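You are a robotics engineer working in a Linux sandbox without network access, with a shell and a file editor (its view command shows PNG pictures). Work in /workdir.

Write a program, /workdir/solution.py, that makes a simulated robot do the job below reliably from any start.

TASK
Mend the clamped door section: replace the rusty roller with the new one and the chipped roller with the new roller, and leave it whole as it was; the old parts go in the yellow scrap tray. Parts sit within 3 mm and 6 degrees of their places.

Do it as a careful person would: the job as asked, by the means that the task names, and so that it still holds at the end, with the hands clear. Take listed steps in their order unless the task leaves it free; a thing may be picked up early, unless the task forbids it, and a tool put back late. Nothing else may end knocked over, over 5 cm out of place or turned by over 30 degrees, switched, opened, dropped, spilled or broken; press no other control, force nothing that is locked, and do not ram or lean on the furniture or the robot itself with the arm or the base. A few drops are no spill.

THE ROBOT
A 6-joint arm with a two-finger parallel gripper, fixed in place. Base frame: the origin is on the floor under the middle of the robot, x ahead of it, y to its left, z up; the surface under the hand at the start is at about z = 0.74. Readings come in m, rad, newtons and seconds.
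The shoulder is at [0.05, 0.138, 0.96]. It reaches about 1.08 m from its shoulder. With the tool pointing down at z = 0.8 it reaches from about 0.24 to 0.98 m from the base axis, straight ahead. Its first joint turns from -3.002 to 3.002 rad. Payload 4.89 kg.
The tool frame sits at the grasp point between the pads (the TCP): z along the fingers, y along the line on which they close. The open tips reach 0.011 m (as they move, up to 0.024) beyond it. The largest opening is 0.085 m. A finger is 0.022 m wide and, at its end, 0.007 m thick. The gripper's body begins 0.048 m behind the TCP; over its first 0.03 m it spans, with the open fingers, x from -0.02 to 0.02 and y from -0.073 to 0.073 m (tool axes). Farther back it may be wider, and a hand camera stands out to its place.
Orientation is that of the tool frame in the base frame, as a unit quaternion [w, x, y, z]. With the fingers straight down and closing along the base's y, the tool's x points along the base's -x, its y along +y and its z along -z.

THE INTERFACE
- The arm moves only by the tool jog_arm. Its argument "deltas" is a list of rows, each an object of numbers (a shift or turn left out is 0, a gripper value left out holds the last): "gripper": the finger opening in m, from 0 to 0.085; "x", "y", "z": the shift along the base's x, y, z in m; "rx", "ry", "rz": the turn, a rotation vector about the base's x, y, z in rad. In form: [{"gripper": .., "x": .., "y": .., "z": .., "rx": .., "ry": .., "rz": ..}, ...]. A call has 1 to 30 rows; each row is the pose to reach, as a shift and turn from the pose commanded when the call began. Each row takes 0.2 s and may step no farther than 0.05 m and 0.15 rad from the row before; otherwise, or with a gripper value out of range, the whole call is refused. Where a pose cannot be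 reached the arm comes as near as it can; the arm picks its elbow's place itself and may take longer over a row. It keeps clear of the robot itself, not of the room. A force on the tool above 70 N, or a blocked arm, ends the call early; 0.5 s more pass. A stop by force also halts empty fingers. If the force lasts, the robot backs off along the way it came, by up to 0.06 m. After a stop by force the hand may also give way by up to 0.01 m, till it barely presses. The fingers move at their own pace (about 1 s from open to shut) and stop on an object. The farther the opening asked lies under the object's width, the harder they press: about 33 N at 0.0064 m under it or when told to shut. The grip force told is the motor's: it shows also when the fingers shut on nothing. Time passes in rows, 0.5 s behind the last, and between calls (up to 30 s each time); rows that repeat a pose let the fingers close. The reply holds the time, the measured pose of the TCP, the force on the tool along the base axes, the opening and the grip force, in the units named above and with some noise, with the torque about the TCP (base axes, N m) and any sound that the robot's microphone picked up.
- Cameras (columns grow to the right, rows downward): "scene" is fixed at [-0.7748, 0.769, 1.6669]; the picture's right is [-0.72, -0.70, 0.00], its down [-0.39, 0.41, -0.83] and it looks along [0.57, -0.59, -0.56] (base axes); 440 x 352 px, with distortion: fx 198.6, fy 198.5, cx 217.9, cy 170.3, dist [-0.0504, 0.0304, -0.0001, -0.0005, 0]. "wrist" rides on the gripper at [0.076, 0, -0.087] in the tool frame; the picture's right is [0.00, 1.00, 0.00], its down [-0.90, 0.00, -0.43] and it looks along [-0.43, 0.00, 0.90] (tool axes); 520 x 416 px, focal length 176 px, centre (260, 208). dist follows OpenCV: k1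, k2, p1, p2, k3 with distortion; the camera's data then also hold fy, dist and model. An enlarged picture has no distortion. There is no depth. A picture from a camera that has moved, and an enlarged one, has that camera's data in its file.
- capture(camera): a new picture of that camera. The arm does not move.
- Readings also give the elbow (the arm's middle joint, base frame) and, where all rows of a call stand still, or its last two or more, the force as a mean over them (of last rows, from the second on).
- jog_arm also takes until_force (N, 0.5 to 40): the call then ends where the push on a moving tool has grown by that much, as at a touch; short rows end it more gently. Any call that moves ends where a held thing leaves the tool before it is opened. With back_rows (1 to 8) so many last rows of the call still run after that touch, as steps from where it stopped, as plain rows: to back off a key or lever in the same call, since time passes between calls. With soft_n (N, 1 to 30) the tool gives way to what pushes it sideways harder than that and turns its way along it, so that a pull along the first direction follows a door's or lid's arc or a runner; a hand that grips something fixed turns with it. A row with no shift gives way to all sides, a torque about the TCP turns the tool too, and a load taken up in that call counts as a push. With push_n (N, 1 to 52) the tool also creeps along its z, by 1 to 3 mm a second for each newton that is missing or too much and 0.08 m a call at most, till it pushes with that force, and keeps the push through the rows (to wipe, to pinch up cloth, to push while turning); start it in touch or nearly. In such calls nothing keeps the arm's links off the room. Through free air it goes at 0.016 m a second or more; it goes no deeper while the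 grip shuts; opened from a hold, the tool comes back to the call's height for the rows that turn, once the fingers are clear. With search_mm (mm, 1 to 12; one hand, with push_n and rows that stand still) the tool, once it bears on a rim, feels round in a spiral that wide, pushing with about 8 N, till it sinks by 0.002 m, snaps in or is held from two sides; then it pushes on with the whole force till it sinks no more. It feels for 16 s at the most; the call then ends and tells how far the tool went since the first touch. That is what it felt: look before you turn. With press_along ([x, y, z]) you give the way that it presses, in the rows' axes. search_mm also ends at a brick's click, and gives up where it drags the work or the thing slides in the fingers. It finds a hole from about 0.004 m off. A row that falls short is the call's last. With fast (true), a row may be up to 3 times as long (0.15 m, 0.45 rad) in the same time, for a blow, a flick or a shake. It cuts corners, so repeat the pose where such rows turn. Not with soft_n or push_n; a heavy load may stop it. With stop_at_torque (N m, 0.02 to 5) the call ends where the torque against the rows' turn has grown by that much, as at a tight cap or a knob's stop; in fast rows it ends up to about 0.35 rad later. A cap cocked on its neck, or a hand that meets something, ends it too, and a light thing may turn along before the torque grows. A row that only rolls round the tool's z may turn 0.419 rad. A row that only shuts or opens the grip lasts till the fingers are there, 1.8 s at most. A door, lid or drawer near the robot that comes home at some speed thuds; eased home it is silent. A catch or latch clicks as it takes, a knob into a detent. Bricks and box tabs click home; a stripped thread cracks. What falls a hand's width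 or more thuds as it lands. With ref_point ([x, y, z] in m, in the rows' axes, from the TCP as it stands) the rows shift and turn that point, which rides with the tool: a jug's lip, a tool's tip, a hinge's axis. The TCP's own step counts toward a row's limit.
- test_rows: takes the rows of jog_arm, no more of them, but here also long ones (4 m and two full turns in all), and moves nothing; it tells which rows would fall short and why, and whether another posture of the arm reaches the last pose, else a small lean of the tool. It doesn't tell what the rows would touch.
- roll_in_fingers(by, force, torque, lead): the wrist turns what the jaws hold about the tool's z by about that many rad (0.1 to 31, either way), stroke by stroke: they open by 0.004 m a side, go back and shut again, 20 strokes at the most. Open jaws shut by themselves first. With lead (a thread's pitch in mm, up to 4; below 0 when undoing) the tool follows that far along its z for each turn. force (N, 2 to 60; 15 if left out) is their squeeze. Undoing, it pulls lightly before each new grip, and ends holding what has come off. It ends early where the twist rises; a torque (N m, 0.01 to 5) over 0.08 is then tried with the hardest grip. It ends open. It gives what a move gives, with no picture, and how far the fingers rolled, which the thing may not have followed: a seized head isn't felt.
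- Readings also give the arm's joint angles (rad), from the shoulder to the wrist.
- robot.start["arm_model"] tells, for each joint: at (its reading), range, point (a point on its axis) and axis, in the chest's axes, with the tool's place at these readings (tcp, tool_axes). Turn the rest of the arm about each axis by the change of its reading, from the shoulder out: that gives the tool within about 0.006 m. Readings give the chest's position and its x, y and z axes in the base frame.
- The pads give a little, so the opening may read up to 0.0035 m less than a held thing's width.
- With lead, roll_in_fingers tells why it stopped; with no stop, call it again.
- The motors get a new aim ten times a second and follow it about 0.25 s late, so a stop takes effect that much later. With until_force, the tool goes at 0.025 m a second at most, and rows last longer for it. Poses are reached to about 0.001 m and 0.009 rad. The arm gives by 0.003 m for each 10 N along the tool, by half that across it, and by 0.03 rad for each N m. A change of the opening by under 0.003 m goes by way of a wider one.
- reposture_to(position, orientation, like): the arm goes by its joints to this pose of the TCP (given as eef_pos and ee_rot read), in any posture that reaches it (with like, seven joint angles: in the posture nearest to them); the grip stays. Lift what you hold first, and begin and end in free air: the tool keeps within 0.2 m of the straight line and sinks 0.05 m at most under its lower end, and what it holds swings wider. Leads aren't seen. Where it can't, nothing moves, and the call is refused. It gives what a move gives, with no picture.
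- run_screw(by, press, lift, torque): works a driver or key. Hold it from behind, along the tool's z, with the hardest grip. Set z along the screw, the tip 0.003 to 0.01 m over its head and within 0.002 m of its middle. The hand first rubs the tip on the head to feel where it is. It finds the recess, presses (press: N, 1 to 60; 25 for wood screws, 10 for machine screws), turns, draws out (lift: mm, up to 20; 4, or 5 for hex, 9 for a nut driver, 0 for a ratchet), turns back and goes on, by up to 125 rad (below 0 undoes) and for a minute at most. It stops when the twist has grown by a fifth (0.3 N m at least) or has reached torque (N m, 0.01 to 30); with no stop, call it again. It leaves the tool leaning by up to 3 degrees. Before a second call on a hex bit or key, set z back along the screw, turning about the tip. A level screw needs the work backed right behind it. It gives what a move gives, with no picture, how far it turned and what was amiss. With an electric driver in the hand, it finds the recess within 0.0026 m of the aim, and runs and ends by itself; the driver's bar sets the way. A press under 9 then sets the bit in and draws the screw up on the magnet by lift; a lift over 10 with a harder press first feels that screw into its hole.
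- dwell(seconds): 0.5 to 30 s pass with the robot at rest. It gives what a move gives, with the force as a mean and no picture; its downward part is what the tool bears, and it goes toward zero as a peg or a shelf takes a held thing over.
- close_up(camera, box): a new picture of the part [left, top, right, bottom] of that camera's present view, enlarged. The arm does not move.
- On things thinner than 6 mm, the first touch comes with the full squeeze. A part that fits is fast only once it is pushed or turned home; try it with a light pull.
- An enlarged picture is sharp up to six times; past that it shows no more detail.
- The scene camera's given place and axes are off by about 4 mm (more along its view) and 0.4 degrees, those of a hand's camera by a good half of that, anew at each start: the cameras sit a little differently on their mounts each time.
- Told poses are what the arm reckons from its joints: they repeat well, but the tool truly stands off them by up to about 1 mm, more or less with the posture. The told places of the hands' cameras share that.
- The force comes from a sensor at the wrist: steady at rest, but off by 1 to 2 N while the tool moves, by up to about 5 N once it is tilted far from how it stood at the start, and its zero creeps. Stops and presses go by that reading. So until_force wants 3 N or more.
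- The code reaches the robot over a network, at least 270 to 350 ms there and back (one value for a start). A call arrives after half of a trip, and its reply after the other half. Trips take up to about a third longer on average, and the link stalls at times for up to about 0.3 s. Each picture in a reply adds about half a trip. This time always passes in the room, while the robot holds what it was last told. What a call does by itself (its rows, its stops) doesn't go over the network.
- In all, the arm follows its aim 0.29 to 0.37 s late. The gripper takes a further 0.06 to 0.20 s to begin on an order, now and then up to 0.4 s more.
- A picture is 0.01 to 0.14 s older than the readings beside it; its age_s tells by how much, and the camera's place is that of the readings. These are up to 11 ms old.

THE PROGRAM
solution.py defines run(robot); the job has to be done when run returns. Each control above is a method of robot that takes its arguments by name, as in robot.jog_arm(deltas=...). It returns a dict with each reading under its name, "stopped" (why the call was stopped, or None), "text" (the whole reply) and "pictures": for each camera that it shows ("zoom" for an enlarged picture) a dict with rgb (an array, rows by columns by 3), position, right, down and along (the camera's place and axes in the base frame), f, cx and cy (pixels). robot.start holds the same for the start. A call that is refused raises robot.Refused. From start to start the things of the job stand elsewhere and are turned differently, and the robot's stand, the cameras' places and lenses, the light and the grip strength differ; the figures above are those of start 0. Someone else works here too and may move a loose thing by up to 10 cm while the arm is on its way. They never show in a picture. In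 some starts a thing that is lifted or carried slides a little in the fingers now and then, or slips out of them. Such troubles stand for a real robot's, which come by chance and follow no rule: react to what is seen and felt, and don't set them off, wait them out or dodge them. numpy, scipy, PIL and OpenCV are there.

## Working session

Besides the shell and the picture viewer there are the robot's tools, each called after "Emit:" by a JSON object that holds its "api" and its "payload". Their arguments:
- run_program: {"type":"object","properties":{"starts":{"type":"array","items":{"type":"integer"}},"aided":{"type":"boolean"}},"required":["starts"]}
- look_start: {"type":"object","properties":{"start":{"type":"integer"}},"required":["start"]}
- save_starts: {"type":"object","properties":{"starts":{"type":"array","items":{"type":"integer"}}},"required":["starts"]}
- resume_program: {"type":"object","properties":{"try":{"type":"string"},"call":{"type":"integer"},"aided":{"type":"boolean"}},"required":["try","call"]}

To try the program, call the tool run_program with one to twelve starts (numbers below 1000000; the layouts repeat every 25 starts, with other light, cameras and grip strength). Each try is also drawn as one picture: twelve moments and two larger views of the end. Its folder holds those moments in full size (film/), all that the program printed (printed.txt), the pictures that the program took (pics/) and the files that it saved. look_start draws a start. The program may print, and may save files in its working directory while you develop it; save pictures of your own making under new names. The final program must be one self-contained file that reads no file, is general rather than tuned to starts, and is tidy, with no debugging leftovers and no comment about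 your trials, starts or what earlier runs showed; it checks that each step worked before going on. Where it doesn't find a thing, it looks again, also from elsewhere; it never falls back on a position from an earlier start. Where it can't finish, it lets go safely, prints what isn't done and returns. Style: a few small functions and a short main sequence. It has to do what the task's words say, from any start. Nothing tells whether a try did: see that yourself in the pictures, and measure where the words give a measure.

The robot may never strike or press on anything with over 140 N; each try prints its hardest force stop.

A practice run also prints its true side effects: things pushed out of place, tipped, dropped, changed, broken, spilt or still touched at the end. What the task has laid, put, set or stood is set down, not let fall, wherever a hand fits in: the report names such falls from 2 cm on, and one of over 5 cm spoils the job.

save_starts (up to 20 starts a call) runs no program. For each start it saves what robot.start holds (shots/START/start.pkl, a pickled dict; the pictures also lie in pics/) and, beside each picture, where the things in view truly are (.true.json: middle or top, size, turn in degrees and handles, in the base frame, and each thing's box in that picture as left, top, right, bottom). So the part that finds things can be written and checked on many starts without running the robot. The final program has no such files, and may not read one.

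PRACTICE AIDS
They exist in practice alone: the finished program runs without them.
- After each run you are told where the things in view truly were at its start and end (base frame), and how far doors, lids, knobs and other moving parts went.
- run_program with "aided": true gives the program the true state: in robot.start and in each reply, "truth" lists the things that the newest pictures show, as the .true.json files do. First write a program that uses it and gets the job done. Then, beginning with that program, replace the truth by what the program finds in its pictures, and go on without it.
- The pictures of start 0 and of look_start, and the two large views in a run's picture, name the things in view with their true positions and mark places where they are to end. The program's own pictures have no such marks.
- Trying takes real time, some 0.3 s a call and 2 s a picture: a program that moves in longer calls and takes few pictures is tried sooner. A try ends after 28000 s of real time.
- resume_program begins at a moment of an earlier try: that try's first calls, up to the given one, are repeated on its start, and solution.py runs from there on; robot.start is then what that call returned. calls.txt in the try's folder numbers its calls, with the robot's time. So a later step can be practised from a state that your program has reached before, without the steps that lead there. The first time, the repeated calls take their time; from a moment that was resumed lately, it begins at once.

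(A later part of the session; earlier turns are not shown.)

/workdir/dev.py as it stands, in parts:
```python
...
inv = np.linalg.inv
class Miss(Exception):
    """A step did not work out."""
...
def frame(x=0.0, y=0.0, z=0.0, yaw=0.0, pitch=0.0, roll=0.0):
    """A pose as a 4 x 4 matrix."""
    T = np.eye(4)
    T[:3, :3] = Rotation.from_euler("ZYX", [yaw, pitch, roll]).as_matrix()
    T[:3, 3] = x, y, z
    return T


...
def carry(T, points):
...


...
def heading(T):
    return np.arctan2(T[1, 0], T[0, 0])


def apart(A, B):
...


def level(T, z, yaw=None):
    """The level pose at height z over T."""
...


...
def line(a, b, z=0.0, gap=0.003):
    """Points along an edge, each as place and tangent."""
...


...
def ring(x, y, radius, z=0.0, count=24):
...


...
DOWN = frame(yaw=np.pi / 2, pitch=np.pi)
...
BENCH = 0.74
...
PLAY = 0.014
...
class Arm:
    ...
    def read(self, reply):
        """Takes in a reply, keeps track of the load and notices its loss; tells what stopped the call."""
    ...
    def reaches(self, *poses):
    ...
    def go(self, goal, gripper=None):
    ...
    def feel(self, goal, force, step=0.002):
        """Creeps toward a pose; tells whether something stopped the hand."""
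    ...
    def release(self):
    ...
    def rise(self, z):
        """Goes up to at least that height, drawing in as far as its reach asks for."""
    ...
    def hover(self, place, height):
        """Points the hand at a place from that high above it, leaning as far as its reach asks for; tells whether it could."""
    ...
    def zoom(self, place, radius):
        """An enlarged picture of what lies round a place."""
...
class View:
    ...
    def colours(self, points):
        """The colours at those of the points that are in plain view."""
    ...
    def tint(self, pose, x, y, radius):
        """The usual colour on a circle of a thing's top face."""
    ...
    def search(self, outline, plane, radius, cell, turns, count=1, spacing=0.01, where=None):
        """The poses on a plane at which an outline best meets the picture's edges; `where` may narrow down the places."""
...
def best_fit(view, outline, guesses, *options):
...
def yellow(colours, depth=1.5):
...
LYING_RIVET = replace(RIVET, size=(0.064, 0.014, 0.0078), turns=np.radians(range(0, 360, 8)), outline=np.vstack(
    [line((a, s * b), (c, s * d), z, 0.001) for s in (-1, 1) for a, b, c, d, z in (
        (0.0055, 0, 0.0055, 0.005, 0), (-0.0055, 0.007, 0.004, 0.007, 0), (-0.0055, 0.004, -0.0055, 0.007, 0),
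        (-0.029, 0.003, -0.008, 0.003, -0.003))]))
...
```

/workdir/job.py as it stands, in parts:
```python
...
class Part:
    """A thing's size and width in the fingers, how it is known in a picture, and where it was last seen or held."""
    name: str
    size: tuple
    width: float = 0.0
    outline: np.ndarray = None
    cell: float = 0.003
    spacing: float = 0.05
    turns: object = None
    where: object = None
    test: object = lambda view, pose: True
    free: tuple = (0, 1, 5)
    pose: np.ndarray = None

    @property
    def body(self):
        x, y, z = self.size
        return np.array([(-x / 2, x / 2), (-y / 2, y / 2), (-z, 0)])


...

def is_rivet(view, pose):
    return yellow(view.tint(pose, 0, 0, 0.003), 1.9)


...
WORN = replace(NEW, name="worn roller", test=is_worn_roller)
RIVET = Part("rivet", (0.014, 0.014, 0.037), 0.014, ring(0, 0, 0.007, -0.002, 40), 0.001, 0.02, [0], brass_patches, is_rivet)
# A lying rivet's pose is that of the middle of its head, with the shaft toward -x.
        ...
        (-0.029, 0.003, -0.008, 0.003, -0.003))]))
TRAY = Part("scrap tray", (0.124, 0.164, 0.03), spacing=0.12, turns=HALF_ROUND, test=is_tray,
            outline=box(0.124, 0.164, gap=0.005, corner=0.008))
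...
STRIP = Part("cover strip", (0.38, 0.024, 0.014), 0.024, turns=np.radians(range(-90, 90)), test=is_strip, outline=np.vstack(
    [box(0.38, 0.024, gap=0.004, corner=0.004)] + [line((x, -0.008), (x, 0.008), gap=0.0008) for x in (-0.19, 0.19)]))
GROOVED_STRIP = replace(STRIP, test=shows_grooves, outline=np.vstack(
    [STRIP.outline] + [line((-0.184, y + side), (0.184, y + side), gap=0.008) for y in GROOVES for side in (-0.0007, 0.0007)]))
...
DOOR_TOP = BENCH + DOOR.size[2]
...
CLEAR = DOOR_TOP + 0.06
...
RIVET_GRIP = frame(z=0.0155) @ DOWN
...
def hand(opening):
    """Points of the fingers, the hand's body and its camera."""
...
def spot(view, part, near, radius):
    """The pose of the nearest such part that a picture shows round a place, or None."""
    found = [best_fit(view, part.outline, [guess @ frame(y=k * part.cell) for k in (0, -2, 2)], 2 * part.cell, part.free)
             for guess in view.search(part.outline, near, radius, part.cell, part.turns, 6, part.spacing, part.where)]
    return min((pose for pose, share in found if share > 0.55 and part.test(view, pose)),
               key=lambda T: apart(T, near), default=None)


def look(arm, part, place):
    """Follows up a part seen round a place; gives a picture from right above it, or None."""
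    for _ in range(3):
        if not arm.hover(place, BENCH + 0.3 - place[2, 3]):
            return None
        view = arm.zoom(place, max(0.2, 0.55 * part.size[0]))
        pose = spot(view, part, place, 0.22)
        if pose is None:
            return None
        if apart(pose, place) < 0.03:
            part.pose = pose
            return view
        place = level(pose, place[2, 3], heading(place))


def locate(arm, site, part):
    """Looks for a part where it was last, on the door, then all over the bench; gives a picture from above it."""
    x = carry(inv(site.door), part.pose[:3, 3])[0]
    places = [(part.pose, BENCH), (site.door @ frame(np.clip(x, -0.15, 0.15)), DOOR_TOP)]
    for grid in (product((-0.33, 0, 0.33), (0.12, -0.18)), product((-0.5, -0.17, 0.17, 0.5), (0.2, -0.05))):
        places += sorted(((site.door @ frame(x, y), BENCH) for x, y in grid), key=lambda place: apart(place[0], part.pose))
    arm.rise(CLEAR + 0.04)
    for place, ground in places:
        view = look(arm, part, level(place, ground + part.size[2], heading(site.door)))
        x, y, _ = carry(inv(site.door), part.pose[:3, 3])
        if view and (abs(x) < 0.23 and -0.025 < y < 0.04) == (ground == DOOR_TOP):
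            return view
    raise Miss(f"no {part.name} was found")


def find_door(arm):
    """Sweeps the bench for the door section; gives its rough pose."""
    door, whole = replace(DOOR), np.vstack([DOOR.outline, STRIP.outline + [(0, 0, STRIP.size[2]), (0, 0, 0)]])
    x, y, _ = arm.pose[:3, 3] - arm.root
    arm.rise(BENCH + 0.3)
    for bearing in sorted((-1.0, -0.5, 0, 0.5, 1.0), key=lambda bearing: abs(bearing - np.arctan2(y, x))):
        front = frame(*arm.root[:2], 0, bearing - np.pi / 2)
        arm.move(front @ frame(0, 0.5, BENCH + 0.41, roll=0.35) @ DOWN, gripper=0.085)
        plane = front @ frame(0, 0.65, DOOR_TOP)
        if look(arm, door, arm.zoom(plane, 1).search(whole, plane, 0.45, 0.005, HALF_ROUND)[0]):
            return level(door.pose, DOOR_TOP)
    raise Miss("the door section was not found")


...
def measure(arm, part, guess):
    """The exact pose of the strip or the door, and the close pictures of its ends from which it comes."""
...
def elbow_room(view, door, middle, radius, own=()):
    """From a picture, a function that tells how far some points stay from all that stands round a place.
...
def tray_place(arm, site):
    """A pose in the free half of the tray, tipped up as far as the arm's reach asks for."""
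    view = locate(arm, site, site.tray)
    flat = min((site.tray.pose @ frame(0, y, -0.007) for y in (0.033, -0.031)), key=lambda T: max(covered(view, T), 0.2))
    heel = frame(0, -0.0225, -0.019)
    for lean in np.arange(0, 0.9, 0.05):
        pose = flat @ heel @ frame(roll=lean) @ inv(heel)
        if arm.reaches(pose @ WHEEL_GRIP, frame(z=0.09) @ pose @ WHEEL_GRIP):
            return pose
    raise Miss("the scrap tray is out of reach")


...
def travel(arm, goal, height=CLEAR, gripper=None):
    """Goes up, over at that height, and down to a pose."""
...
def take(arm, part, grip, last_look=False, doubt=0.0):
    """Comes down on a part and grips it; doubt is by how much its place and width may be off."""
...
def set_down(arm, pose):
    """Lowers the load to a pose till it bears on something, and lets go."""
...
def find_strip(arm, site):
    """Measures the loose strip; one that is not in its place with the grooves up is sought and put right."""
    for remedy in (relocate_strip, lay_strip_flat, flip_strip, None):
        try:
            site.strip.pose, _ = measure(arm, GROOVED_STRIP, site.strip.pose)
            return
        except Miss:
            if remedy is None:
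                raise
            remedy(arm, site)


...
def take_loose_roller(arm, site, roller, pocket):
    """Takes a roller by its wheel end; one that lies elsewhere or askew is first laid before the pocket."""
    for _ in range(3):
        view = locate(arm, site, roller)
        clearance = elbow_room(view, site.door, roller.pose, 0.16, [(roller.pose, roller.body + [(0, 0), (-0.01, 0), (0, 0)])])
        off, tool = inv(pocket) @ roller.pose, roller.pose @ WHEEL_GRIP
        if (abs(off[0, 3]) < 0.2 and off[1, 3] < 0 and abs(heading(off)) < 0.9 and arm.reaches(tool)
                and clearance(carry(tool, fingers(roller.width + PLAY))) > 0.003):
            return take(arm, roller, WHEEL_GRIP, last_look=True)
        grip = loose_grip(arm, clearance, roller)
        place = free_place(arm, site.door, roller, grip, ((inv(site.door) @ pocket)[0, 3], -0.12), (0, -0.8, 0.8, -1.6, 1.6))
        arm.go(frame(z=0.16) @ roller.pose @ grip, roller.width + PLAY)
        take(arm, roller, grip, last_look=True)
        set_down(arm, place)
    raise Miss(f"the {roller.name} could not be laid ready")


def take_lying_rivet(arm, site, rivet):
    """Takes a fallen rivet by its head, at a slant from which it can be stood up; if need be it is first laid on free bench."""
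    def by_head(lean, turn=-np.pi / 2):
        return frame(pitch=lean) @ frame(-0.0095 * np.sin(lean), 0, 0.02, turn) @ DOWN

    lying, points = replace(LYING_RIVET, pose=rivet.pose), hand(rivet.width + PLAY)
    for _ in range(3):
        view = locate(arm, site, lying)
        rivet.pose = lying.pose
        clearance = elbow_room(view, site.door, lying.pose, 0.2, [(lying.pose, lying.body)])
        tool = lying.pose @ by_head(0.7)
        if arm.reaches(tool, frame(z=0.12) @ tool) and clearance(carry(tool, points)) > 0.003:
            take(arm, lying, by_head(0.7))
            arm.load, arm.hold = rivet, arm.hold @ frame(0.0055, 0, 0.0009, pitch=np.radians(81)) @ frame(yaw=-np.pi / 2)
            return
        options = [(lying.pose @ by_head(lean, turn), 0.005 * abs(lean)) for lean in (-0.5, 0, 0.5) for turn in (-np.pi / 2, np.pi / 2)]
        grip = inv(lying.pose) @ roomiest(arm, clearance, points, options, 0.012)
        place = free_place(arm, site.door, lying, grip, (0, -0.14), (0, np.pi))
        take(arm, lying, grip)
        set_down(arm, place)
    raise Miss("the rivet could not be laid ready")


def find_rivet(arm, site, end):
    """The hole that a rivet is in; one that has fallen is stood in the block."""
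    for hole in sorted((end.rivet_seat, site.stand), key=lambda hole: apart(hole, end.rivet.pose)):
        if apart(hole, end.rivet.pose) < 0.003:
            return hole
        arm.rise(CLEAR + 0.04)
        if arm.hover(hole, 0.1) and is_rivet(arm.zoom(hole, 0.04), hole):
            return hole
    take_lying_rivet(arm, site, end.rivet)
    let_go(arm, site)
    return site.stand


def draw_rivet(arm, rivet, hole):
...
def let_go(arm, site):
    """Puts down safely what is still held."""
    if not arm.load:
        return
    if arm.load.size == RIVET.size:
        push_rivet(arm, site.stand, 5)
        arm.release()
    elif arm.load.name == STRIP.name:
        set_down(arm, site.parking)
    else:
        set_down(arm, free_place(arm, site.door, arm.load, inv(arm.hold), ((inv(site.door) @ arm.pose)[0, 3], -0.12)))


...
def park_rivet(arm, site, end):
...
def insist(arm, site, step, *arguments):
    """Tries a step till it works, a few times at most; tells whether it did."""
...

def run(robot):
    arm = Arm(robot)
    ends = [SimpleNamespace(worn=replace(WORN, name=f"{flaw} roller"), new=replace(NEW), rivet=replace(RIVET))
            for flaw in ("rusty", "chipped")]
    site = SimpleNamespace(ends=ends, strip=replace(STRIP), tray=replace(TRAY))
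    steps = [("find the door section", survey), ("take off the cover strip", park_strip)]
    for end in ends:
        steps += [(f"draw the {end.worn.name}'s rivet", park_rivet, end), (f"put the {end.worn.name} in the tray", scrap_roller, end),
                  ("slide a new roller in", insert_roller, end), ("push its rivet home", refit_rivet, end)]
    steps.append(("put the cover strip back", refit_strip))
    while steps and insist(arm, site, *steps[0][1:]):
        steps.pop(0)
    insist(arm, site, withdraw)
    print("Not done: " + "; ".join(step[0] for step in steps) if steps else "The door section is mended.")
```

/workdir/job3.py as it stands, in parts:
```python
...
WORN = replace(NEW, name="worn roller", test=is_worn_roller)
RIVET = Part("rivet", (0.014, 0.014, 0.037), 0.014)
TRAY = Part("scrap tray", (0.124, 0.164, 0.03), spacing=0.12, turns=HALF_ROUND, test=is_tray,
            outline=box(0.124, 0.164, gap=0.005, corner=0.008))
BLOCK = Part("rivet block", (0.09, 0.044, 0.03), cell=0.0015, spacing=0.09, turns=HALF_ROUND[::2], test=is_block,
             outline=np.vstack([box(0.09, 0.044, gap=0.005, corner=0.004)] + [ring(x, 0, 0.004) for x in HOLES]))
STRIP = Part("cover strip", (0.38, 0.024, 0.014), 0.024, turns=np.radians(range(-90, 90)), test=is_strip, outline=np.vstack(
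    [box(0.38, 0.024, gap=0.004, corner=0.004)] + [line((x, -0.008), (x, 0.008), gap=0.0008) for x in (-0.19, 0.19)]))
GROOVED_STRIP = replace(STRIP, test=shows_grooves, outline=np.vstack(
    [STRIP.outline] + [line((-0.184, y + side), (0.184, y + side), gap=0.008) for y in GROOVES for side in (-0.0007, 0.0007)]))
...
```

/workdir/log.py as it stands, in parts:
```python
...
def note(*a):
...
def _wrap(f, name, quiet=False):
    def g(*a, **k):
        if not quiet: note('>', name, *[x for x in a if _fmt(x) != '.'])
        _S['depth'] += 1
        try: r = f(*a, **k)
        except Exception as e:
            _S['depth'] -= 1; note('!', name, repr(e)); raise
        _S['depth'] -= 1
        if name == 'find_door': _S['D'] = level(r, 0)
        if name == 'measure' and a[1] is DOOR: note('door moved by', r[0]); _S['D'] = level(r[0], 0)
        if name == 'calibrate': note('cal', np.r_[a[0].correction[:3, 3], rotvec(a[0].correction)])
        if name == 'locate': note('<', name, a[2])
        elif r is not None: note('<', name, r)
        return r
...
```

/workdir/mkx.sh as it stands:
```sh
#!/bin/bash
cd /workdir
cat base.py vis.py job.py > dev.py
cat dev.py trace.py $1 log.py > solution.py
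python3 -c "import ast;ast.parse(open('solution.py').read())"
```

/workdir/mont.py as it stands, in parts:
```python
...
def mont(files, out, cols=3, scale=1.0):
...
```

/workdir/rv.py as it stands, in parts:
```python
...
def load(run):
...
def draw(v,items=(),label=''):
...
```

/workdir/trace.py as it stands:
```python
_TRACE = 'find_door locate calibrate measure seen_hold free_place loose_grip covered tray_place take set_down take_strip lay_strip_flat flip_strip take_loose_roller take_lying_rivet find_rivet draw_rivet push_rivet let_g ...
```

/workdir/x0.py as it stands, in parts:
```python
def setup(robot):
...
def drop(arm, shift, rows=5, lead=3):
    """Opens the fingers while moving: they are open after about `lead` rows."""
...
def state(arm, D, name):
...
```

View /workdir/v/m.png

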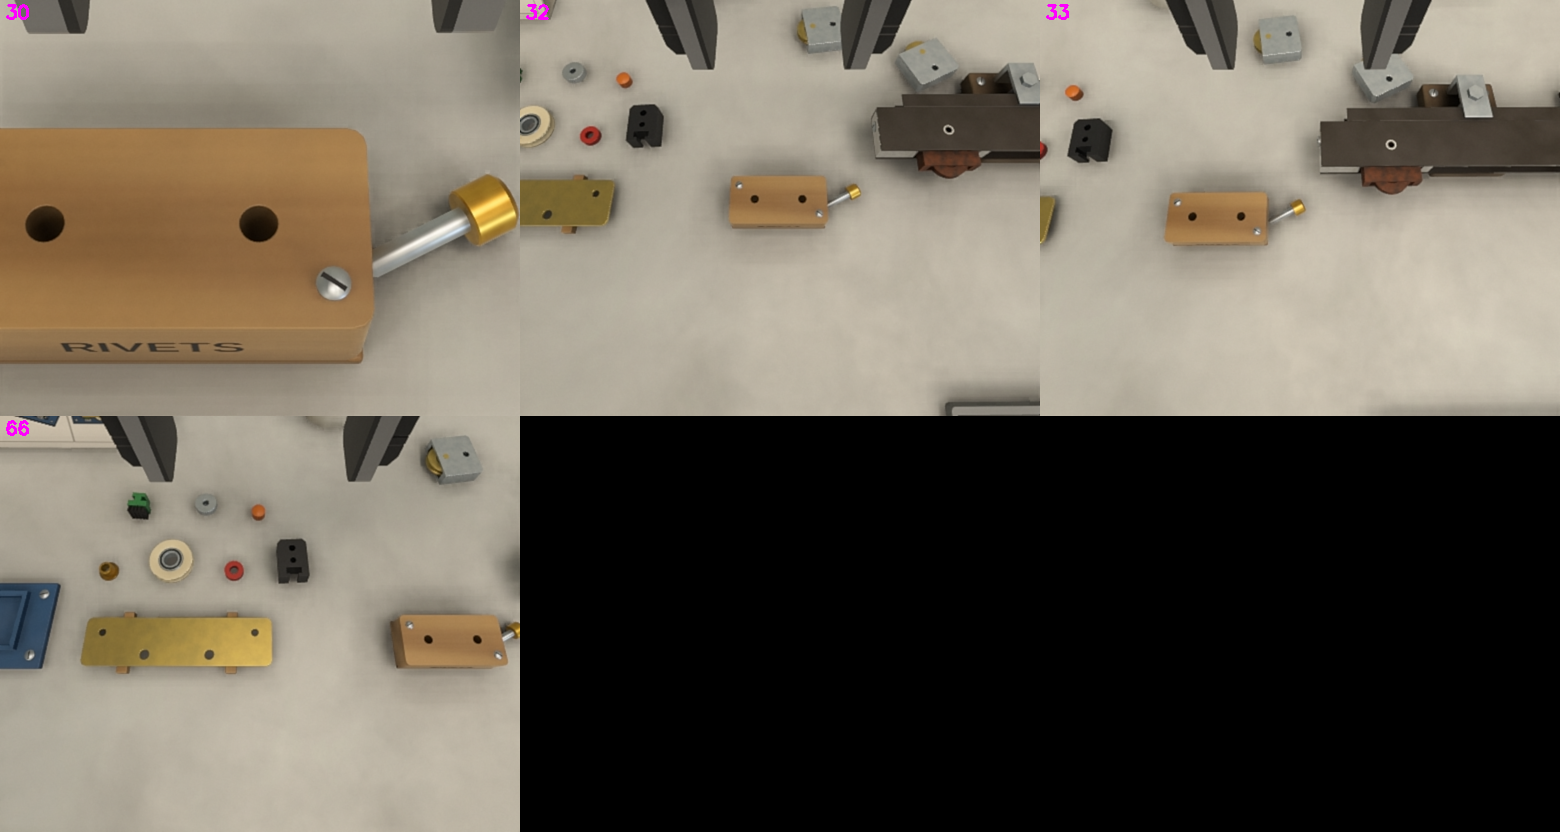

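```bash
cd /workdir && cat > t20.py <<'E'
from rv import *
import os,sys
for f in sorted(glob.glob(f'runs/{sys.argv[1]}_start*')):
    run=os.path.basename(f); d=load(run); D=d['D']; L=open(f+'/log.txt').read().splitlines(); inside=False; done=set()
    for i,l in enumerate(L):
        if '> locate' in l: inside='rivet' in l
        if '< locate' in l or '! locate' in l: inside=False
        m=re.search(r'pic(\d+)',l)
        if inside and m:
            k=int(m.group(1)); v=d['views'][k]; p=d['pics'][k]
            tr=[t for t in p['truth'] if t['name']=='push rivet']
            z=0.7478
            for t in tr:
                if t['tilt']>30 and t['centre'][2]>0.78: z=0.7998
            near=level(p['T'],z,heading(D))
            for g in v.search(LYING_RIVET.outline,near,0.22,0.001,LYING_RIVET.turns,6,0.02,brass_patches):
                P,s=best_fit(v,LYING_RIVET.outline,[g@frame(y=k*0.001) for k in (0,-2,2)],0.002); E=inv(D)@P
                ok=[t['tilt'] for t in tr if np.linalg.norm((t['centre']-carry(P,[-0.013,0,0]))[:2])<0.008]
                key=(tuple(E[:2,3].round(2)))
                if key in done and not ok: continue
                done.add(key)
                c=v.tint(P,0,0,0.003); o=v.colours(carry(P,ring(0,0,0.012)[:,0])); sh=v.tint(P,-0.02,0,0.0015)
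                if s>0.5: print(run[-3:],k,E[:2,3].round(3),round(np.degrees(heading(E))),round(s,2),ok,c.round(),round(c[1]/c[2],2),'ring',yellow(o).mean().round(2),'shaft',(sh[0]/sh[2]).round(2))
E
python3 t20.py 029 | head -70
```

```text
157 2 [-0.492 -0.04 ] 107 0.72 [] [124. 109.  69.] 1.58 ring 0.33 shaft 1.09
157 14 [-0.351 -0.115] 33 0.81 [81] [164. 127.  46.] 2.76 ring 0.0 shaft 1.03
157 15 [-0.35  -0.113] 24 0.91 [81] [200. 160.  64.] 2.49 ring 0.0 shaft 1.05
157 15 [-0.556 -0.077] 9 0.71 [] [137. 123.  70.] 1.74 ring 0.42 shaft 1.19
157 18 [-0.24  -0.171] -1 0.9 [81] [183. 144.  60.] 2.4 ring 0.0 shaft 1.0
157 21 [ 0.06  -0.128] 0 0.97 [81] [174. 137.  53.] 2.58 ring 0.0 shaft 1.03
157 24 [-0.075 -0.099] 45 0.89 [81] [222. 188.  83.] 2.27 ring 0.0 shaft 1.04
157 25 [-0.076 -0.099] 43 0.83 [81] [217. 180.  75.] 2.4 ring 0.0 shaft 0.98
157 28 [-0.242 -0.169] 2 0.94 [81] [175. 140.  60.] 2.36 ring 0.0 shaft 1.0
157 31 [ 0.09  -0.128] -1 0.95 [81] [177. 138.  52.] 2.68 ring 0.0 shaft 1.02
163 2 [-0.491 -0.041] 101 0.77 [] [125. 111.  62.] 1.8 ring 0.38 shaft 1.36
163 22 [-0.254 -0.07 ] 41 0.87 [81] [167. 133.  48.] 2.8 ring 0.0 shaft 1.07
163 22 [-0.381  0.114] -39 0.78 [] [117. 104.  52.] 1.99 ring 0.3 shaft 1.55
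163 23 [-0.253 -0.069] 42 0.92 [81] [197. 162.  63.] 2.57 ring 0.0 shaft 1.05
163 26 [ 0.238 -0.148] 1 0.93 [81] [159. 126.  47.] 2.68 ring 0.0 shaft 1.03
163 26 [ 0.395 -0.005] 4 0.81 [] [183. 156.  73.] 2.14 ring 0.35 shaft 3.92
163 26 [0.263 0.001] 170 0.86 [] [128. 109.  59.] 1.85 ring 0.5 shaft 2.75
163 33 [ 0.07  -0.008] -179 1.0 [81] [197. 160.  63.] 2.53 ring 0.0 shaft 1.02
163 33 [0.165 0.001] 168 0.72 [] [186. 147.  54.] 2.72 ring 0.0 shaft 1.27
163 34 [ 0.069 -0.009] -179 1.0 [81] [192. 158.  63.] 2.51 ring 0.0 shaft 1.01
163 34 [0.165 0.001] 170 0.64 [] [213. 170.  64.] 2.66 ring 0.0 shaft 1.24
163 35 [ 0.069 -0.009] -179 1.0 [81] [193. 158.  59.] 2.65 ring 0.0 shaft 1.02
163 36 [ 0.069 -0.009] -179 0.93 [81] [183. 152.  61.] 2.47 ring 0.0 shaft 0.97
163 39 [ 0.239 -0.152] 0 0.93 [81] [149. 125.  50.] 2.5 ring 0.0 shaft 1.07
163 39 [ 0.398 -0.006] 2 0.76 [] [169. 162. 116.] 1.39 ring 0.38 shaft 3.8
163 42 [ 0.274 -0.145] -176 0.98 [81] [159. 123.  43.] 2.89 ring 0.0 shaft 1.01
163 42 [0.398 0.   ] 2 0.7 [] [190. 167.  70.] 2.4 ring 0.44 shaft 3.95
163 42 [0.268 0.001] 171 0.83 [] [120. 116.  65.] 1.78 ring 0.47 shaft 4.18
164 2 [-0.494 -0.039] -32 0.5 [] [125. 108.  55.] 1.96 ring 0.38 shaft 1.15
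164 14 [-0.208 -0.074] 172 0.88 [81] [164. 142.  79.] 1.79 ring 0.0 shaft 1.13
164 15 [-0.208 -0.07 ] 180 0.91 [81] [217. 176.  76.] 2.3 ring 0.0 shaft 1.14
164 16 [-0.208 -0.069] 171 0.97 [81] [232. 196.  92.] 2.12 ring 0.0 shaft 1.09
164 18 [-0.207 -0.07 ] 170 0.99 [81] [188. 148.  58.] 2.54 ring 0.0 shaft 1.1
164 18 [-0.498 -0.041] 112 0.68 [] [148. 125.  64.] 1.97 ring 0.55 shaft 1.92
164 19 [-0.208 -0.068] 171 0.94 [81] [209. 171.  75.] 2.29 ring 0.0 shaft 1.09
164 22 [-0.241 -0.169] 1 0.95 [81] [191. 148.  58.] 2.54 ring 0.0 shaft 1.12
164 25 [-0.    -0.129] 0 0.9 [81] [182. 141.  52.] 2.68 ring 0.0 shaft 1.11
164 32 [-0.25  -0.047] 36 0.88 [87] [212. 175.  77.] 2.27 ring 0.0 shaft 1.08
164 33 [-0.251 -0.048] 37 0.86 [87] [215. 172.  74.] 2.33 ring 0.0 shaft 1.11
164 34 [-0.249 -0.053] 25 0.84 [87] [161. 141.  67.] 2.11 ring 0.12 shaft 1.14
164 35 [-0.251 -0.048] 30 0.75 [87] [209. 171.  75.] 2.29 ring 0.0 shaft 1.08
164 40 [ 0.192 -0.007] 153 0.62 [] [233. 177.  66.] 2.69 ring 0.17 shaft 1.31
164 41 [0.161 0.013] -3 0.63 [] [181. 137.  49.] 2.8 ring 0.0 shaft 1.3
164 44 [ 0.377 -0.029] -20 0.6 [] [111.  82.  16.] 4.99 ring 0.41 shaft 3.12
164 44 [0.146 0.004] 174 0.51 [0] [59. 43. 20.] 2.18 ring 0.29 shaft 1.43
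164 46 [-0.25  -0.053] 25 0.93 [87] [165. 138.  71.] 1.96 ring 0.0 shaft 1.15
164 47 [-0.249 -0.053] 23 0.94 [87] [184. 164.  91.] 1.81 ring 0.08 shaft 1.12
164 48 [-0.491 -0.078] 17 0.5 [] [226. 191. 114.] 1.68 ring 0.33 shaft 1.16
164 48 [-0.66  -0.044] -154 0.53 [] [142. 120.  61.] 1.97 ring 0.38 shaft 1.43
164 48 [-0.651  0.007] -43 0.66 [] [122.  84.  30.] 2.85 ring 0.21 shaft 1.15
164 49 [-0.577 -0.038] 179 0.55 [] [221. 186. 100.] 1.86 ring 0.54 shaft 2.2
164 50 [-0.657 -0.074] 158 0.51 [] [206. 174.  90.] 1.93 ring 0.46 shaft 1.63
164 50 [-0.52  -0.043] -169 0.56 [] [217. 185.  97.] 1.92 ring 0.75 shaft 2.16
164 51 [-0.168  0.124] -160 0.64 [] [155. 131.  68.] 1.93 ring 0.08 shaft 1.17
164 52 [-0.669  0.215] -13 0.57 [] [169. 143.  73.] 1.96 ring 0.54 shaft 2.22
164 52 [-0.714  0.222] -168 0.62 [] [81. 73. 76.] 0.96 ring 0.29 shaft 0.74
164 52 [-0.295  0.159] 114 0.78 [] [106.  91.  46.] 1.98 ring 0.21 shaft 1.83
164 54 [0.164 0.02 ] 169 0.59 [] [191. 145.  53.] 2.75 ring 0.0 shaft 1.33
164 61 [-0.25  -0.047] 22 0.8 [87] [213. 176.  76.] 2.32 ring 0.0 shaft 1.09
164 62 [-0.249 -0.053] 24 0.89 [87] [171. 150.  82.] 1.84 ring 0.08 shaft 1.12
164 63 [-0.25  -0.052] 27 0.82 [87] [159. 136.  71.] 1.92 ring 0.0 shaft 1.15
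164 64 [-0.249 -0.053] 23 0.89 [87] [164. 144.  79.] 1.84 ring 0.08 shaft 1.13
```

```bash
cd /workdir && python3 - <<'E'
s=open('job.py').read()
s=s.replace('''def is_rivet(view, pose):
    return yellow(view.tint(pose, 0, 0, 0.003), 1.9)
''','''def is_lying_rivet(view, pose):
    """A brass head with no brass round it, and a bright shaft."""
    around = yellow(view.colours(carry(pose, ring(0, 0, 0.012)[:, 0])))
    return (yellow(view.tint(pose, 0, 0, 0.003)) and around.sum() < 0.15 * len(around)
            and view.tint(pose, -0.02, 0, 0.0015).mean() > 0.55 * np.median(view.rgb))
''')
old=s[s.index('RIVET = Part("rivet"'):s.index('TRAY = Part')]
new='''RIVET = Part("rivet", (0.014, 0.014, 0.037), 0.014)
# A lying rivet's pose is that of the middle of its head, with the shaft toward -x.
LYING_RIVET = Part("fallen rivet", (0.064, 0.014, 0.0078), 0.014, cell=0.001, spacing=0.02, turns=np.radians(range(0, 360, 8)),
                   where=brass_patches, share=0.72, test=is_lying_rivet, outline=np.vstack(
                       [line((a, s * b), (c, s * d), z, 0.001) for s in (-1, 1) for a, b, c, d, z in (
                           (0.0055, 0, 0.0055, 0.005, 0), (-0.0055, 0.007, 0.004, 0.007, 0),
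                           (-0.0055, 0.004, -0.0055, 0.007, 0), (-0.029, 0.003, -0.008, 0.003, -0.003))]))
'''
s=s.replace(old,new)
s=s.replace("    where: object = None\n","    where: object = None\n    share: float = 0.55\n")
s=s.replace("if share > 0.55 and part.test","if share > part.share and part.test")
s=s.replace("is_rivet(arm.zoom(hole, 0.04), hole):","yellow(arm.zoom(hole, 0.04).tint(hole, 0, 0, 0.004), 1.9):")
s=s.replace("if arm.load.size == RIVET.size:","if arm.load.name == RIVET.name:")
s=s.replace("frame(-0.0095 * np.sin(lean), 0, 0.02, turn)","frame(-0.0092 * np.sin(lean), 0, 0.0188, turn)")
s=s.replace('''def locate(arm, site, part):''','''def ground(site, pose):
    """The height of what lies under a place: the door or the bench."""
    x, y, _ = carry(inv(site.door), pose[:3, 3])
    return DOOR_TOP if abs(x) < 0.23 and -0.025 < y < 0.04 else BENCH


def locate(arm, site, part):''')
s=s.replace('''    for place, ground in places:
        view = look(arm, part, level(place, ground + part.size[2], heading(site.door)))
        x, y, _ = carry(inv(site.door), part.pose[:3, 3])
        if view and (abs(x) < 0.23 and -0.025 < y < 0.04) == (ground == DOOR_TOP):''','''    for place, floor in places:
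        view = look(arm, part, level(place, floor + part.size[2], heading(site.door)))
        if view and ground(site, part.pose) == floor:''')
s=s.replace('''            site.strip.pose, _ = measure(arm, GROOVED_STRIP, site.strip.pose)
''','''            guess = level(site.strip.pose, ground(site, site.strip.pose) + STRIP.size[2])
            site.strip.pose, _ = measure(arm, GROOVED_STRIP, guess)
''')
open('job.py','w').write(s)
open('x4.py','w').write(open('x0.py').read()+'''
def run(robot):
    arm, site = setup(robot); D = site.door
    insist(arm, site, park_strip)
    end = site.ends[0]
    draw_rivet(arm, end.rivet, end.rivet_seat)
    P = level(D @ frame(0, -0.125), 0.7478)
    lying = replace(LYING_RIVET, pose=P)
    travel(arm, level(P @ frame(0.02), 0.80) @ DOWN, CLEAR + 0.015)
    arm.go(level(P @ frame(0.02), 0.80) @ frame(pitch=0.5) @ DOWN)
    drop(arm, 0 * D[:3, 0], 4)
    res = []
    for k in range(16):
        lean, c, z = ((0.7, -0.0059, 0.0188), (0.55, -0.0048, 0.0188), (0.7, -0.0061, 0.02), (0.7, -0.0059, 0.018))[k % 4]
        try:
            locate(arm, site, lying)
            if apart(lying.pose, P) > 0.015 or abs(heading(inv(P) @ lying.pose)) > 0.5:
                g = frame(0, 0, 0.0188, -np.pi / 2) @ DOWN
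                if not arm.reaches(lying.pose @ g): g = g @ frame(yaw=np.pi)
                take(arm, lying, g); set_down(arm, P); locate(arm, site, lying)
            take(arm, lying, frame(pitch=lean) @ frame(c, 0, z, -np.pi / 2) @ DOWN)
            res.append((k % 4, round(arm.pose[2, 3] - lying.pose[2, 3], 4), round(arm.width, 4)))
            arm.rise(0.80)
            for s in (0.04, -0.04): arm.go(frame(z=s) @ arm.aim)
            arm.go(P @ frame(z=0.02) @ inv(arm.hold))
            arm.feel(P @ frame(z=-0.005) @ inv(arm.hold), 3, 0.002); arm.release(); arm.rise(CLEAR)
        except Miss as m:
            res.append(str(m)[-25:]); arm.release()
    print([(r[0], float(r[1]), r[2]) if isinstance(r, tuple) else r for r in res])
''')
E
./mkx.sh x4.py
```

```text
(no output)
```

Emit:
{"api": "run_program", "payload": {"starts": [163,164], "aided": true}}

```text
start 163: the program ran to its end; ended at 1653 s after 653 calls; force stops 0; side effects: none; picture: runs/030_start163/film.png
truly, at the start (base frame, m): new roller middle [0.438, 0.792, 0.749], turned -75.0 degrees; new roller middle [0.379, 0.466, 0.749], turned -32.0 degrees; cover strip middle [0.605, 0.435, 0.799], turned -45.0 degrees; chipped roller middle [0.714, 0.311, 0.777], turned -45.0 degrees; yellow scrap tray top [0.881, 0.251, 0.744], turned -43.0 degrees; chipped roller wheel middle [0.704, 0.301, 0.777], turned to 0.0 degrees (shut 0.0, open 360.0)
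truly, at the end (base frame, m): new roller middle [0.438, 0.792, 0.749], turned -75.0 degrees; new roller middle [0.379, 0.466, 0.749], turned -32.0 degrees; push rivet middle [0.721, 0.318, 0.784], turned -45.0 degrees; cover strip middle [0.443, 0.272, 0.747], turned -45.0 degrees; chipped roller middle [0.714, 0.311, 0.777], turned -45.0 degrees; yellow scrap tray top [0.881, 0.251, 0.744], turned -43.0 degrees; yellow scrap tray middle [0.881, 0.251, 0.755], turned -43.0 degrees; seal box middle [1.146, 0.396, 0.782], turned -49.0 degrees
truly, parts that move: chipped roller wheel turns from 0 (shut) to 360 (open) degrees: 0 at the start, 0 to 0 on the way, 0 at the end; rusty roller wheel turns from 0 (shut) to 360 (open) degrees: 0 at the start, 0 to 0 on the way, 0 at the end; new roller wheel turns from 0 (shut) to 360 (open) degrees: 0 at the start, 0 to 0 on the way, 0 at the end; new roller wheel turns from 0 (shut) to 360 (open) degrees: 0 at the start, 0 to 0 on the way, 0 at the end; new roller wheel turns from 0 (shut) to 360 (open) degrees: 0 at the start, 0 to 0 on the way, 0 at the end
['no fallen rivet was found', 'no fallen rivet was found', 'no fallen rivet was found', 'no fallen rivet was found', 'no fallen rivet was found', 'no fallen rivet was found', 'no fallen rivet was found', 'no fallen rivet was found', 'no fallen rivet was found', 'no fallen rivet was found', 'no fallen rivet was found', 'no fallen rivet was found', 'no fallen rivet was found', 'no fallen rivet was found', 'no fallen rivet was found', 'no fallen rivet was found']

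start 164: the program ran to its end; ended at 1594 s after 640 calls; force stops 0; side effects: none; picture: runs/030_start164/film.png
truly, at the start (base frame, m): new roller middle [0.599, 0.579, 0.749], turned 161.0 degrees; new roller middle [0.552, 0.696, 0.749], turned -127.0 degrees; cover strip middle [0.64, 0.4, 0.799], turned -45.0 degrees; rusty roller middle [0.516, 0.509, 0.777], turned -45.0 degrees; chipped roller middle [0.749, 0.276, 0.777], turned -45.0 degrees; yellow scrap tray top [0.787, 0.105, 0.744], turned -48.0 degrees; rusty roller wheel middle [0.506, 0.499, 0.777], turned to 0.0 degrees (shut 0.0, open 360.0); chipped roller wheel middle [0.74, 0.266, 0.777], turned to 0.0 degrees (shut 0.0, open 360.0)
truly, at the end (base frame, m): new roller middle [0.599, 0.579, 0.749], turned 161.0 degrees; new roller middle [0.552, 0.696, 0.749], turned -127.0 degrees; push rivet middle [0.756, 0.283, 0.784], turned -45.0 degrees; cover strip middle [0.477, 0.236, 0.747], turned -45.0 degrees; chipped roller middle [0.749, 0.276, 0.777], turned -45.0 degrees; yellow scrap tray top [0.787, 0.105, 0.744], turned -48.0 degrees; yellow scrap tray middle [0.787, 0.105, 0.755], turned -48.0 degrees; chipped roller wheel middle [0.74, 0.266, 0.777], turned to 0.0 degrees (shut 0.0, open 360.0); seal box middle [1.181, 0.361, 0.782], turned -49.0 degrees
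truly, parts that move: rusty roller wheel turns from 0 (shut) to 360 (open) degrees: 0 at the start, 0 to 0 on the way, 0 at the end; chipped roller wheel turns from 0 (shut) to 360 (open) degrees: 0 at the start, 0 to 0 on the way, 0 at the end; new roller wheel turns from 0 (shut) to 360 (open) degrees: 0 at the start, 0 to 0 on the way, 0 at the end; new roller wheel turns from 0 (shut) to 360 (open) degrees: 0 at the start, 0 to 0 on the way, 0 at the end; new roller wheel turns from 0 (shut) to 360 (open) degrees: 0 at the start, 0 to 0 on the way, 0 at the end
['no fallen rivet was found', 'no fallen rivet was found', 'no fallen rivet was found', 'no fallen rivet was found', 'no fallen rivet was found', 'no fallen rivet was found', 'no fallen rivet was found', 'no fallen rivet was found', 'no fallen rivet was found', 'no fallen rivet was found', 'no fallen rivet was found', 'no fallen rivet was found', 'no fallen rivet was found', 'no fallen rivet was found', 'no fallen rivet was found', 'no fallen rivet was found']
```

```bash
cd /workdir; grep -m1 -B3 -A8 "> locate fallen" runs/030_start163/log.txt | cut -c1-150| sed 's/^ *//'; python3 - <<'E'
from rv import *
ims=[]
for r in ('030_start163','030_start164'):
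    d=load(r); L=open(f'runs/{r}/log.txt').read(); k=int(re.search(r'> locate fallen.*?pic(\d+)',L,re.S).group(1))
    ims.append(draw(d['views'][k],label=k)); print([t for t in d['pics'][k]['truth'] if 'rivet' in t['name']])
mont(ims,'v/m.png',2,1)
E
```

```text
#42 t94 jog 5 (0.0201 -0.1253 0.7998 y-0.3) lean0 F(-0.2 -0.5 0.2) w0.0139  
#43 t97 jog 8 (0.0201 -0.1249 0.8002 y-0.0) lean29 F(0.8 -0.5 -1.2) w0.0139  
#44 t99 jog 4 (0.0201 -0.1249 0.8002 y-0.0) lean29 F(0.7 -0.7 -1.0) w0.0435  
> locate fallen rivet(-0.0000 -0.1250 0.7478 y-0.0)
#45 t101 jog 4 (0.0203 -0.1248 0.8918 y-0.0) lean29 F(1.1 -0.8 -1.3) w0.0435  
#46 t103 jog 8 (0.0001 -0.1246 1.0400 y0.1) lean0 F(-0.0 -0.3 -0.2) w0.0435  
#47 pic10
< best_fit [(0.0025 -0.1188 0.7478 y-84.7) 0.6151]
< best_fit [(-0.1836 -0.1650 0.7478 y0.1) 0.6434]
< best_fit [(0.1841 0.0269 0.7478 y-164.7) 0.5785]
#48 t107 jog 5 (-0.0001 -0.0001 1.0405 y0.1) lean0 F(0.5 -0.4 0.3) w0.0435  
#49 pic11
[{'name': 'push rivet', 'centre': [0.518, 0.344, 0.758], 'size': [0.014, 0.014, 0.037], 'yaw': -43.0, 'tilt': 0, 'foot_top_z': [0.74, 0.777]}, {'name': 'push rivet', 'centre': [0.721, 0.318, 0.784], 'size': [0.014, 0.014, 0.037], 'yaw': -45.0, 'tilt': 0, 'foot_top_z': [0.766, 0.803]}]
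[{'name': 'push rivet', 'centre': [0.554, 0.308, 0.758], 'size': [0.014, 0.014, 0.037], 'yaw': -40.0, 'tilt': 0, 'foot_top_z': [0.74, 0.777]}, {'name': 'push rivet', 'centre': [0.756, 0.283, 0.784], 'size': [0.014, 0.014, 0.037], 'yaw': -45.0, 'tilt': 0, 'foot_top_z': [0.766, 0.803]}]
```

View /workdir/v/m.png

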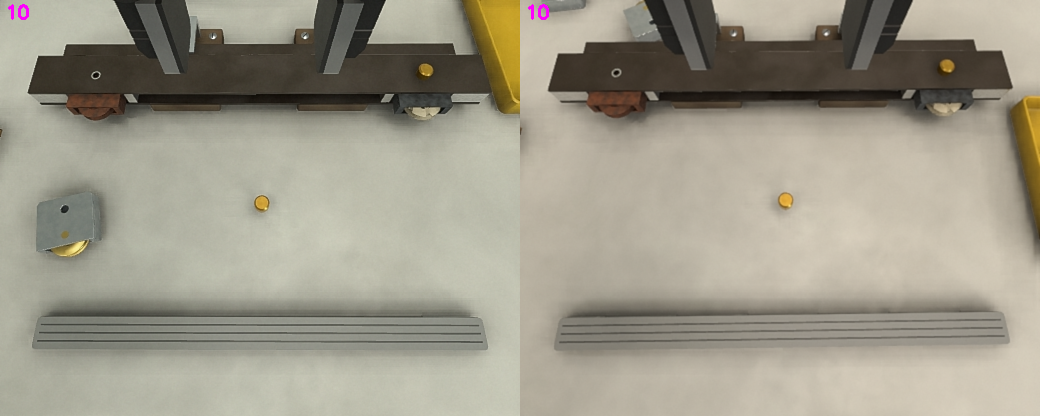

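```bash
cd /workdir && python3 - <<'E'
s=open('job.py').read()
s=s.replace("    pose: np.ndarray = None\n","    pose: np.ndarray = None\n    view: View = None\n")
s=s.replace('''def is_lying_rivet(view, pose):
    """A brass head with no brass round it, and a bright shaft."""
    around = yellow(view.colours(carry(pose, ring(0, 0, 0.012)[:, 0])))
    return (yellow(view.tint(pose, 0, 0, 0.003)) and around.sum() < 0.15 * len(around)
            and view.tint(pose, -0.02, 0, 0.0015).mean() > 0.55 * np.median(view.rgb))
''','''def is_head(view, pose):
    """Brass with no brass round it."""
    around = yellow(view.colours(carry(pose, ring(0, 0, 0.013)[:, 0])))
    return yellow(view.tint(pose, 0, 0, 0.003)) and around.sum() < 0.2 * len(around)


def is_lying_rivet(view, pose):
    return is_head(view, pose) and view.tint(pose, -0.02, 0, 0.0015).mean() > 0.55 * np.median(view.rgb)
''')
s=s.replace('''RIVET = Part("rivet", (0.014, 0.014, 0.037), 0.014)
''','''RIVET = Part("rivet", (0.014, 0.014, 0.037), 0.014, cell=0.001, spacing=0.02, turns=[0], where=brass_patches, share=0.72,
             free=(0, 1), outline=ring(0, 0, 0.007, -0.005, 40))
''')
s=s.replace('''Part("fallen rivet", (0.064, 0.014, 0.0078), 0.014, cell=0.001, spacing=0.02, turns=np.radians(range(0, 360, 8)),
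                   where=brass_patches, share=0.72, test=is_lying_rivet, outline=np.vstack(
                       [line((a, s * b), (c, s * d), z, 0.001) for s in (-1, 1) for a, b, c, d, z in (
                           (0.0055, 0, 0.0055, 0.005, 0), (-0.0055, 0.007, 0.004, 0.007, 0),
                           (-0.0055, 0.004, -0.0055, 0.007, 0), (-0.029, 0.003, -0.008, 0.003, -0.003))]))''',
'''replace(RIVET, name="fallen rivet", size=(0.064, 0.014, 0.0078), turns=np.radians(range(0, 360, 8)), free=(0, 1, 5),
                      test=is_lying_rivet, outline=np.vstack([line((a, s * b), (c, s * d), z, 0.001) for s in (-1, 1) for a, b, c, d, z in (
                          (0.0055, 0, 0.0055, 0.005, 0), (-0.0055, 0.007, 0.004, 0.007, 0),
                          (-0.0055, 0.004, -0.0055, 0.007, 0), (-0.029, 0.003, -0.008, 0.003, -0.003))]))''')
old=s[s.index("def look("):s.index("def ground(")]
s=s.replace(old,'''def look(arm, part, place):
    """Follows up a part seen round a place till it has a picture from right above it; tells whether it got one."""
    for _ in range(3):
        if not arm.hover(place, BENCH + 0.3 - place[2, 3]):
            break
        view = arm.zoom(place, max(0.2, 0.55 * part.size[0]))
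        pose = spot(view, part, place, 0.22)
        if pose is None:
            break
        if apart(pose, place) < 0.03:
            part.pose, part.view = pose, view
            return True
        place = level(pose, place[2, 3], heading(place))
    return False


''')
old=s[s.index("def locate("):s.index("def find_door(")]
s=s.replace(old,'''def locate(arm, site, *guises):
    """Looks for a part where it was last, on the door, then all over the bench; gives the guise in which it is found."""
    last = guises[0].pose
    x = carry(inv(site.door), last[:3, 3])[0]
    places = [(last, BENCH), (site.door @ frame(np.clip(x, -0.15, 0.15)), DOOR_TOP)]
    for grid in (product((-0.33, 0, 0.33), (0.12, -0.18)), product((-0.5, -0.17, 0.17, 0.5), (0.2, -0.05))):
        places += sorted(((site.door @ frame(x, y), BENCH) for x, y in grid), key=lambda place: apart(place[0], last))
    arm.rise(CLEAR + 0.04)
    for (place, floor), part in product(places, guises):
        if look(arm, part, level(place, floor + part.size[2], heading(site.door))) and ground(site, part.pose) == floor:
            return part
    raise Miss(f"no {guises[0].name} was found")


''')
s=s.replace("    view = locate(arm, site, site.tray)\n","    view = locate(arm, site, site.tray).view\n")
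s=s.replace('''        view = locate(arm, site, roller)
        clearance = elbow_room(view, site.door,''','''        locate(arm, site, roller)
        clearance = elbow_room(roller.view, site.door,''')
old=s[s.index("def take_lying_rivet"):s.index("        tool = lying.pose @ by_head(0.7)")]
s=s.replace(old,'''def take_fallen_rivet(arm, site, rivet):
    """Takes a rivet that stands as it is, one that lies at a slant from which it can be stood up, if need be from free bench."""
    def by_head(lean, turn=-np.pi / 2):
        return frame(pitch=lean) @ frame(-0.0092 * np.sin(lean), 0, 0.0188, turn) @ DOWN

    def is_loose(view, pose):
        return is_head(view, pose) and all(apart(level(pose, DOOR_TOP), end.rivet_seat) > 0.027 for end in site.ends)

    lying, standing, points = replace(LYING_RIVET, pose=rivet.pose), replace(RIVET, test=is_loose), hand(rivet.width + PLAY)
    for _ in range(3):
        found = locate(arm, site, lying, standing)
        rivet.pose = found.pose
        if found is standing:
            return take(arm, rivet, RIVET_GRIP)
        clearance = elbow_room(lying.view, site.door, lying.pose, 0.2, [(lying.pose, lying.body)])
''')
s=s.replace("take_lying_rivet(","take_fallen_rivet(")
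open('job.py','w').write(s)
t=open('trace.py').read().replace("take_lying_rivet","take_fallen_rivet"); open('trace.py','w').write(t)
t=open('log.py').read().replace("        if name == 'locate': note('<', name, a[2])\n        elif r is not None","        if r is not None"); open('log.py','w').write(t)
x=open('x4.py').read()
x=x.replace('''    drop(arm, 0 * D[:3, 0], 4)
''','''    drop(arm, 0 * D[:3, 0], 4)
    arm.rise(CLEAR); park_rivet(arm, site, end); print('standing ok', state(arm, D, 'push rivet'))
    draw_rivet(arm, end.rivet, find_rivet(arm, site, end))
    travel(arm, level(P @ frame(0.02), 0.80) @ DOWN, CLEAR + 0.015)
    arm.go(level(P @ frame(0.025), 0.782) @ frame(pitch=0.8) @ DOWN)
    drop(arm, 0.012 * D[:3, 0], 4)
''').replace("range(16)","range(12)").replace("res.append(str(m)[-25:]); arm.release()","res.append(str(m)[-25:]); arm.release()\n            if 'found' in str(m): break")
open('x4.py','w').write(x)
E
./mkx.sh x4.py; python3 - <<'E'
from rv import *
for r in ('030_start163','030_start164'):
    d=load(r); D=d['D']; v=d['views'][10]; near=level(D@frame(0,-0.125),0.777)
    for g in v.search(RIVET.outline,near,0.22,0.001,[0],6,0.02,brass_patches):
        P,s=best_fit(v,RIVET.outline,[g@frame(y=k*0.001) for k in (0,-2,2)],0.002,(0,1)); print(P[:2,3].round(4),round(s,2),is_head(v,P))
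E
```

```text
[0.5182 0.3462] 1.0 True
[0.7311 0.3161] 0.7 True
[0.3654 0.4377] 0.76 True
[0.5543 0.3087] 0.97 True
```

```bash
cd /workdir && python3 - <<'E'
s=open('job.py').read()
s=s.replace("where=brass_patches, share=0.72,","where=brass_patches, share=0.85,")
s=s.replace("                      test=is_lying_rivet, outline","                      share=0.72, test=is_lying_rivet, outline")
open('job.py','w').write(s)
E
./mkx.sh x4.py
```

```text
(no output)
```

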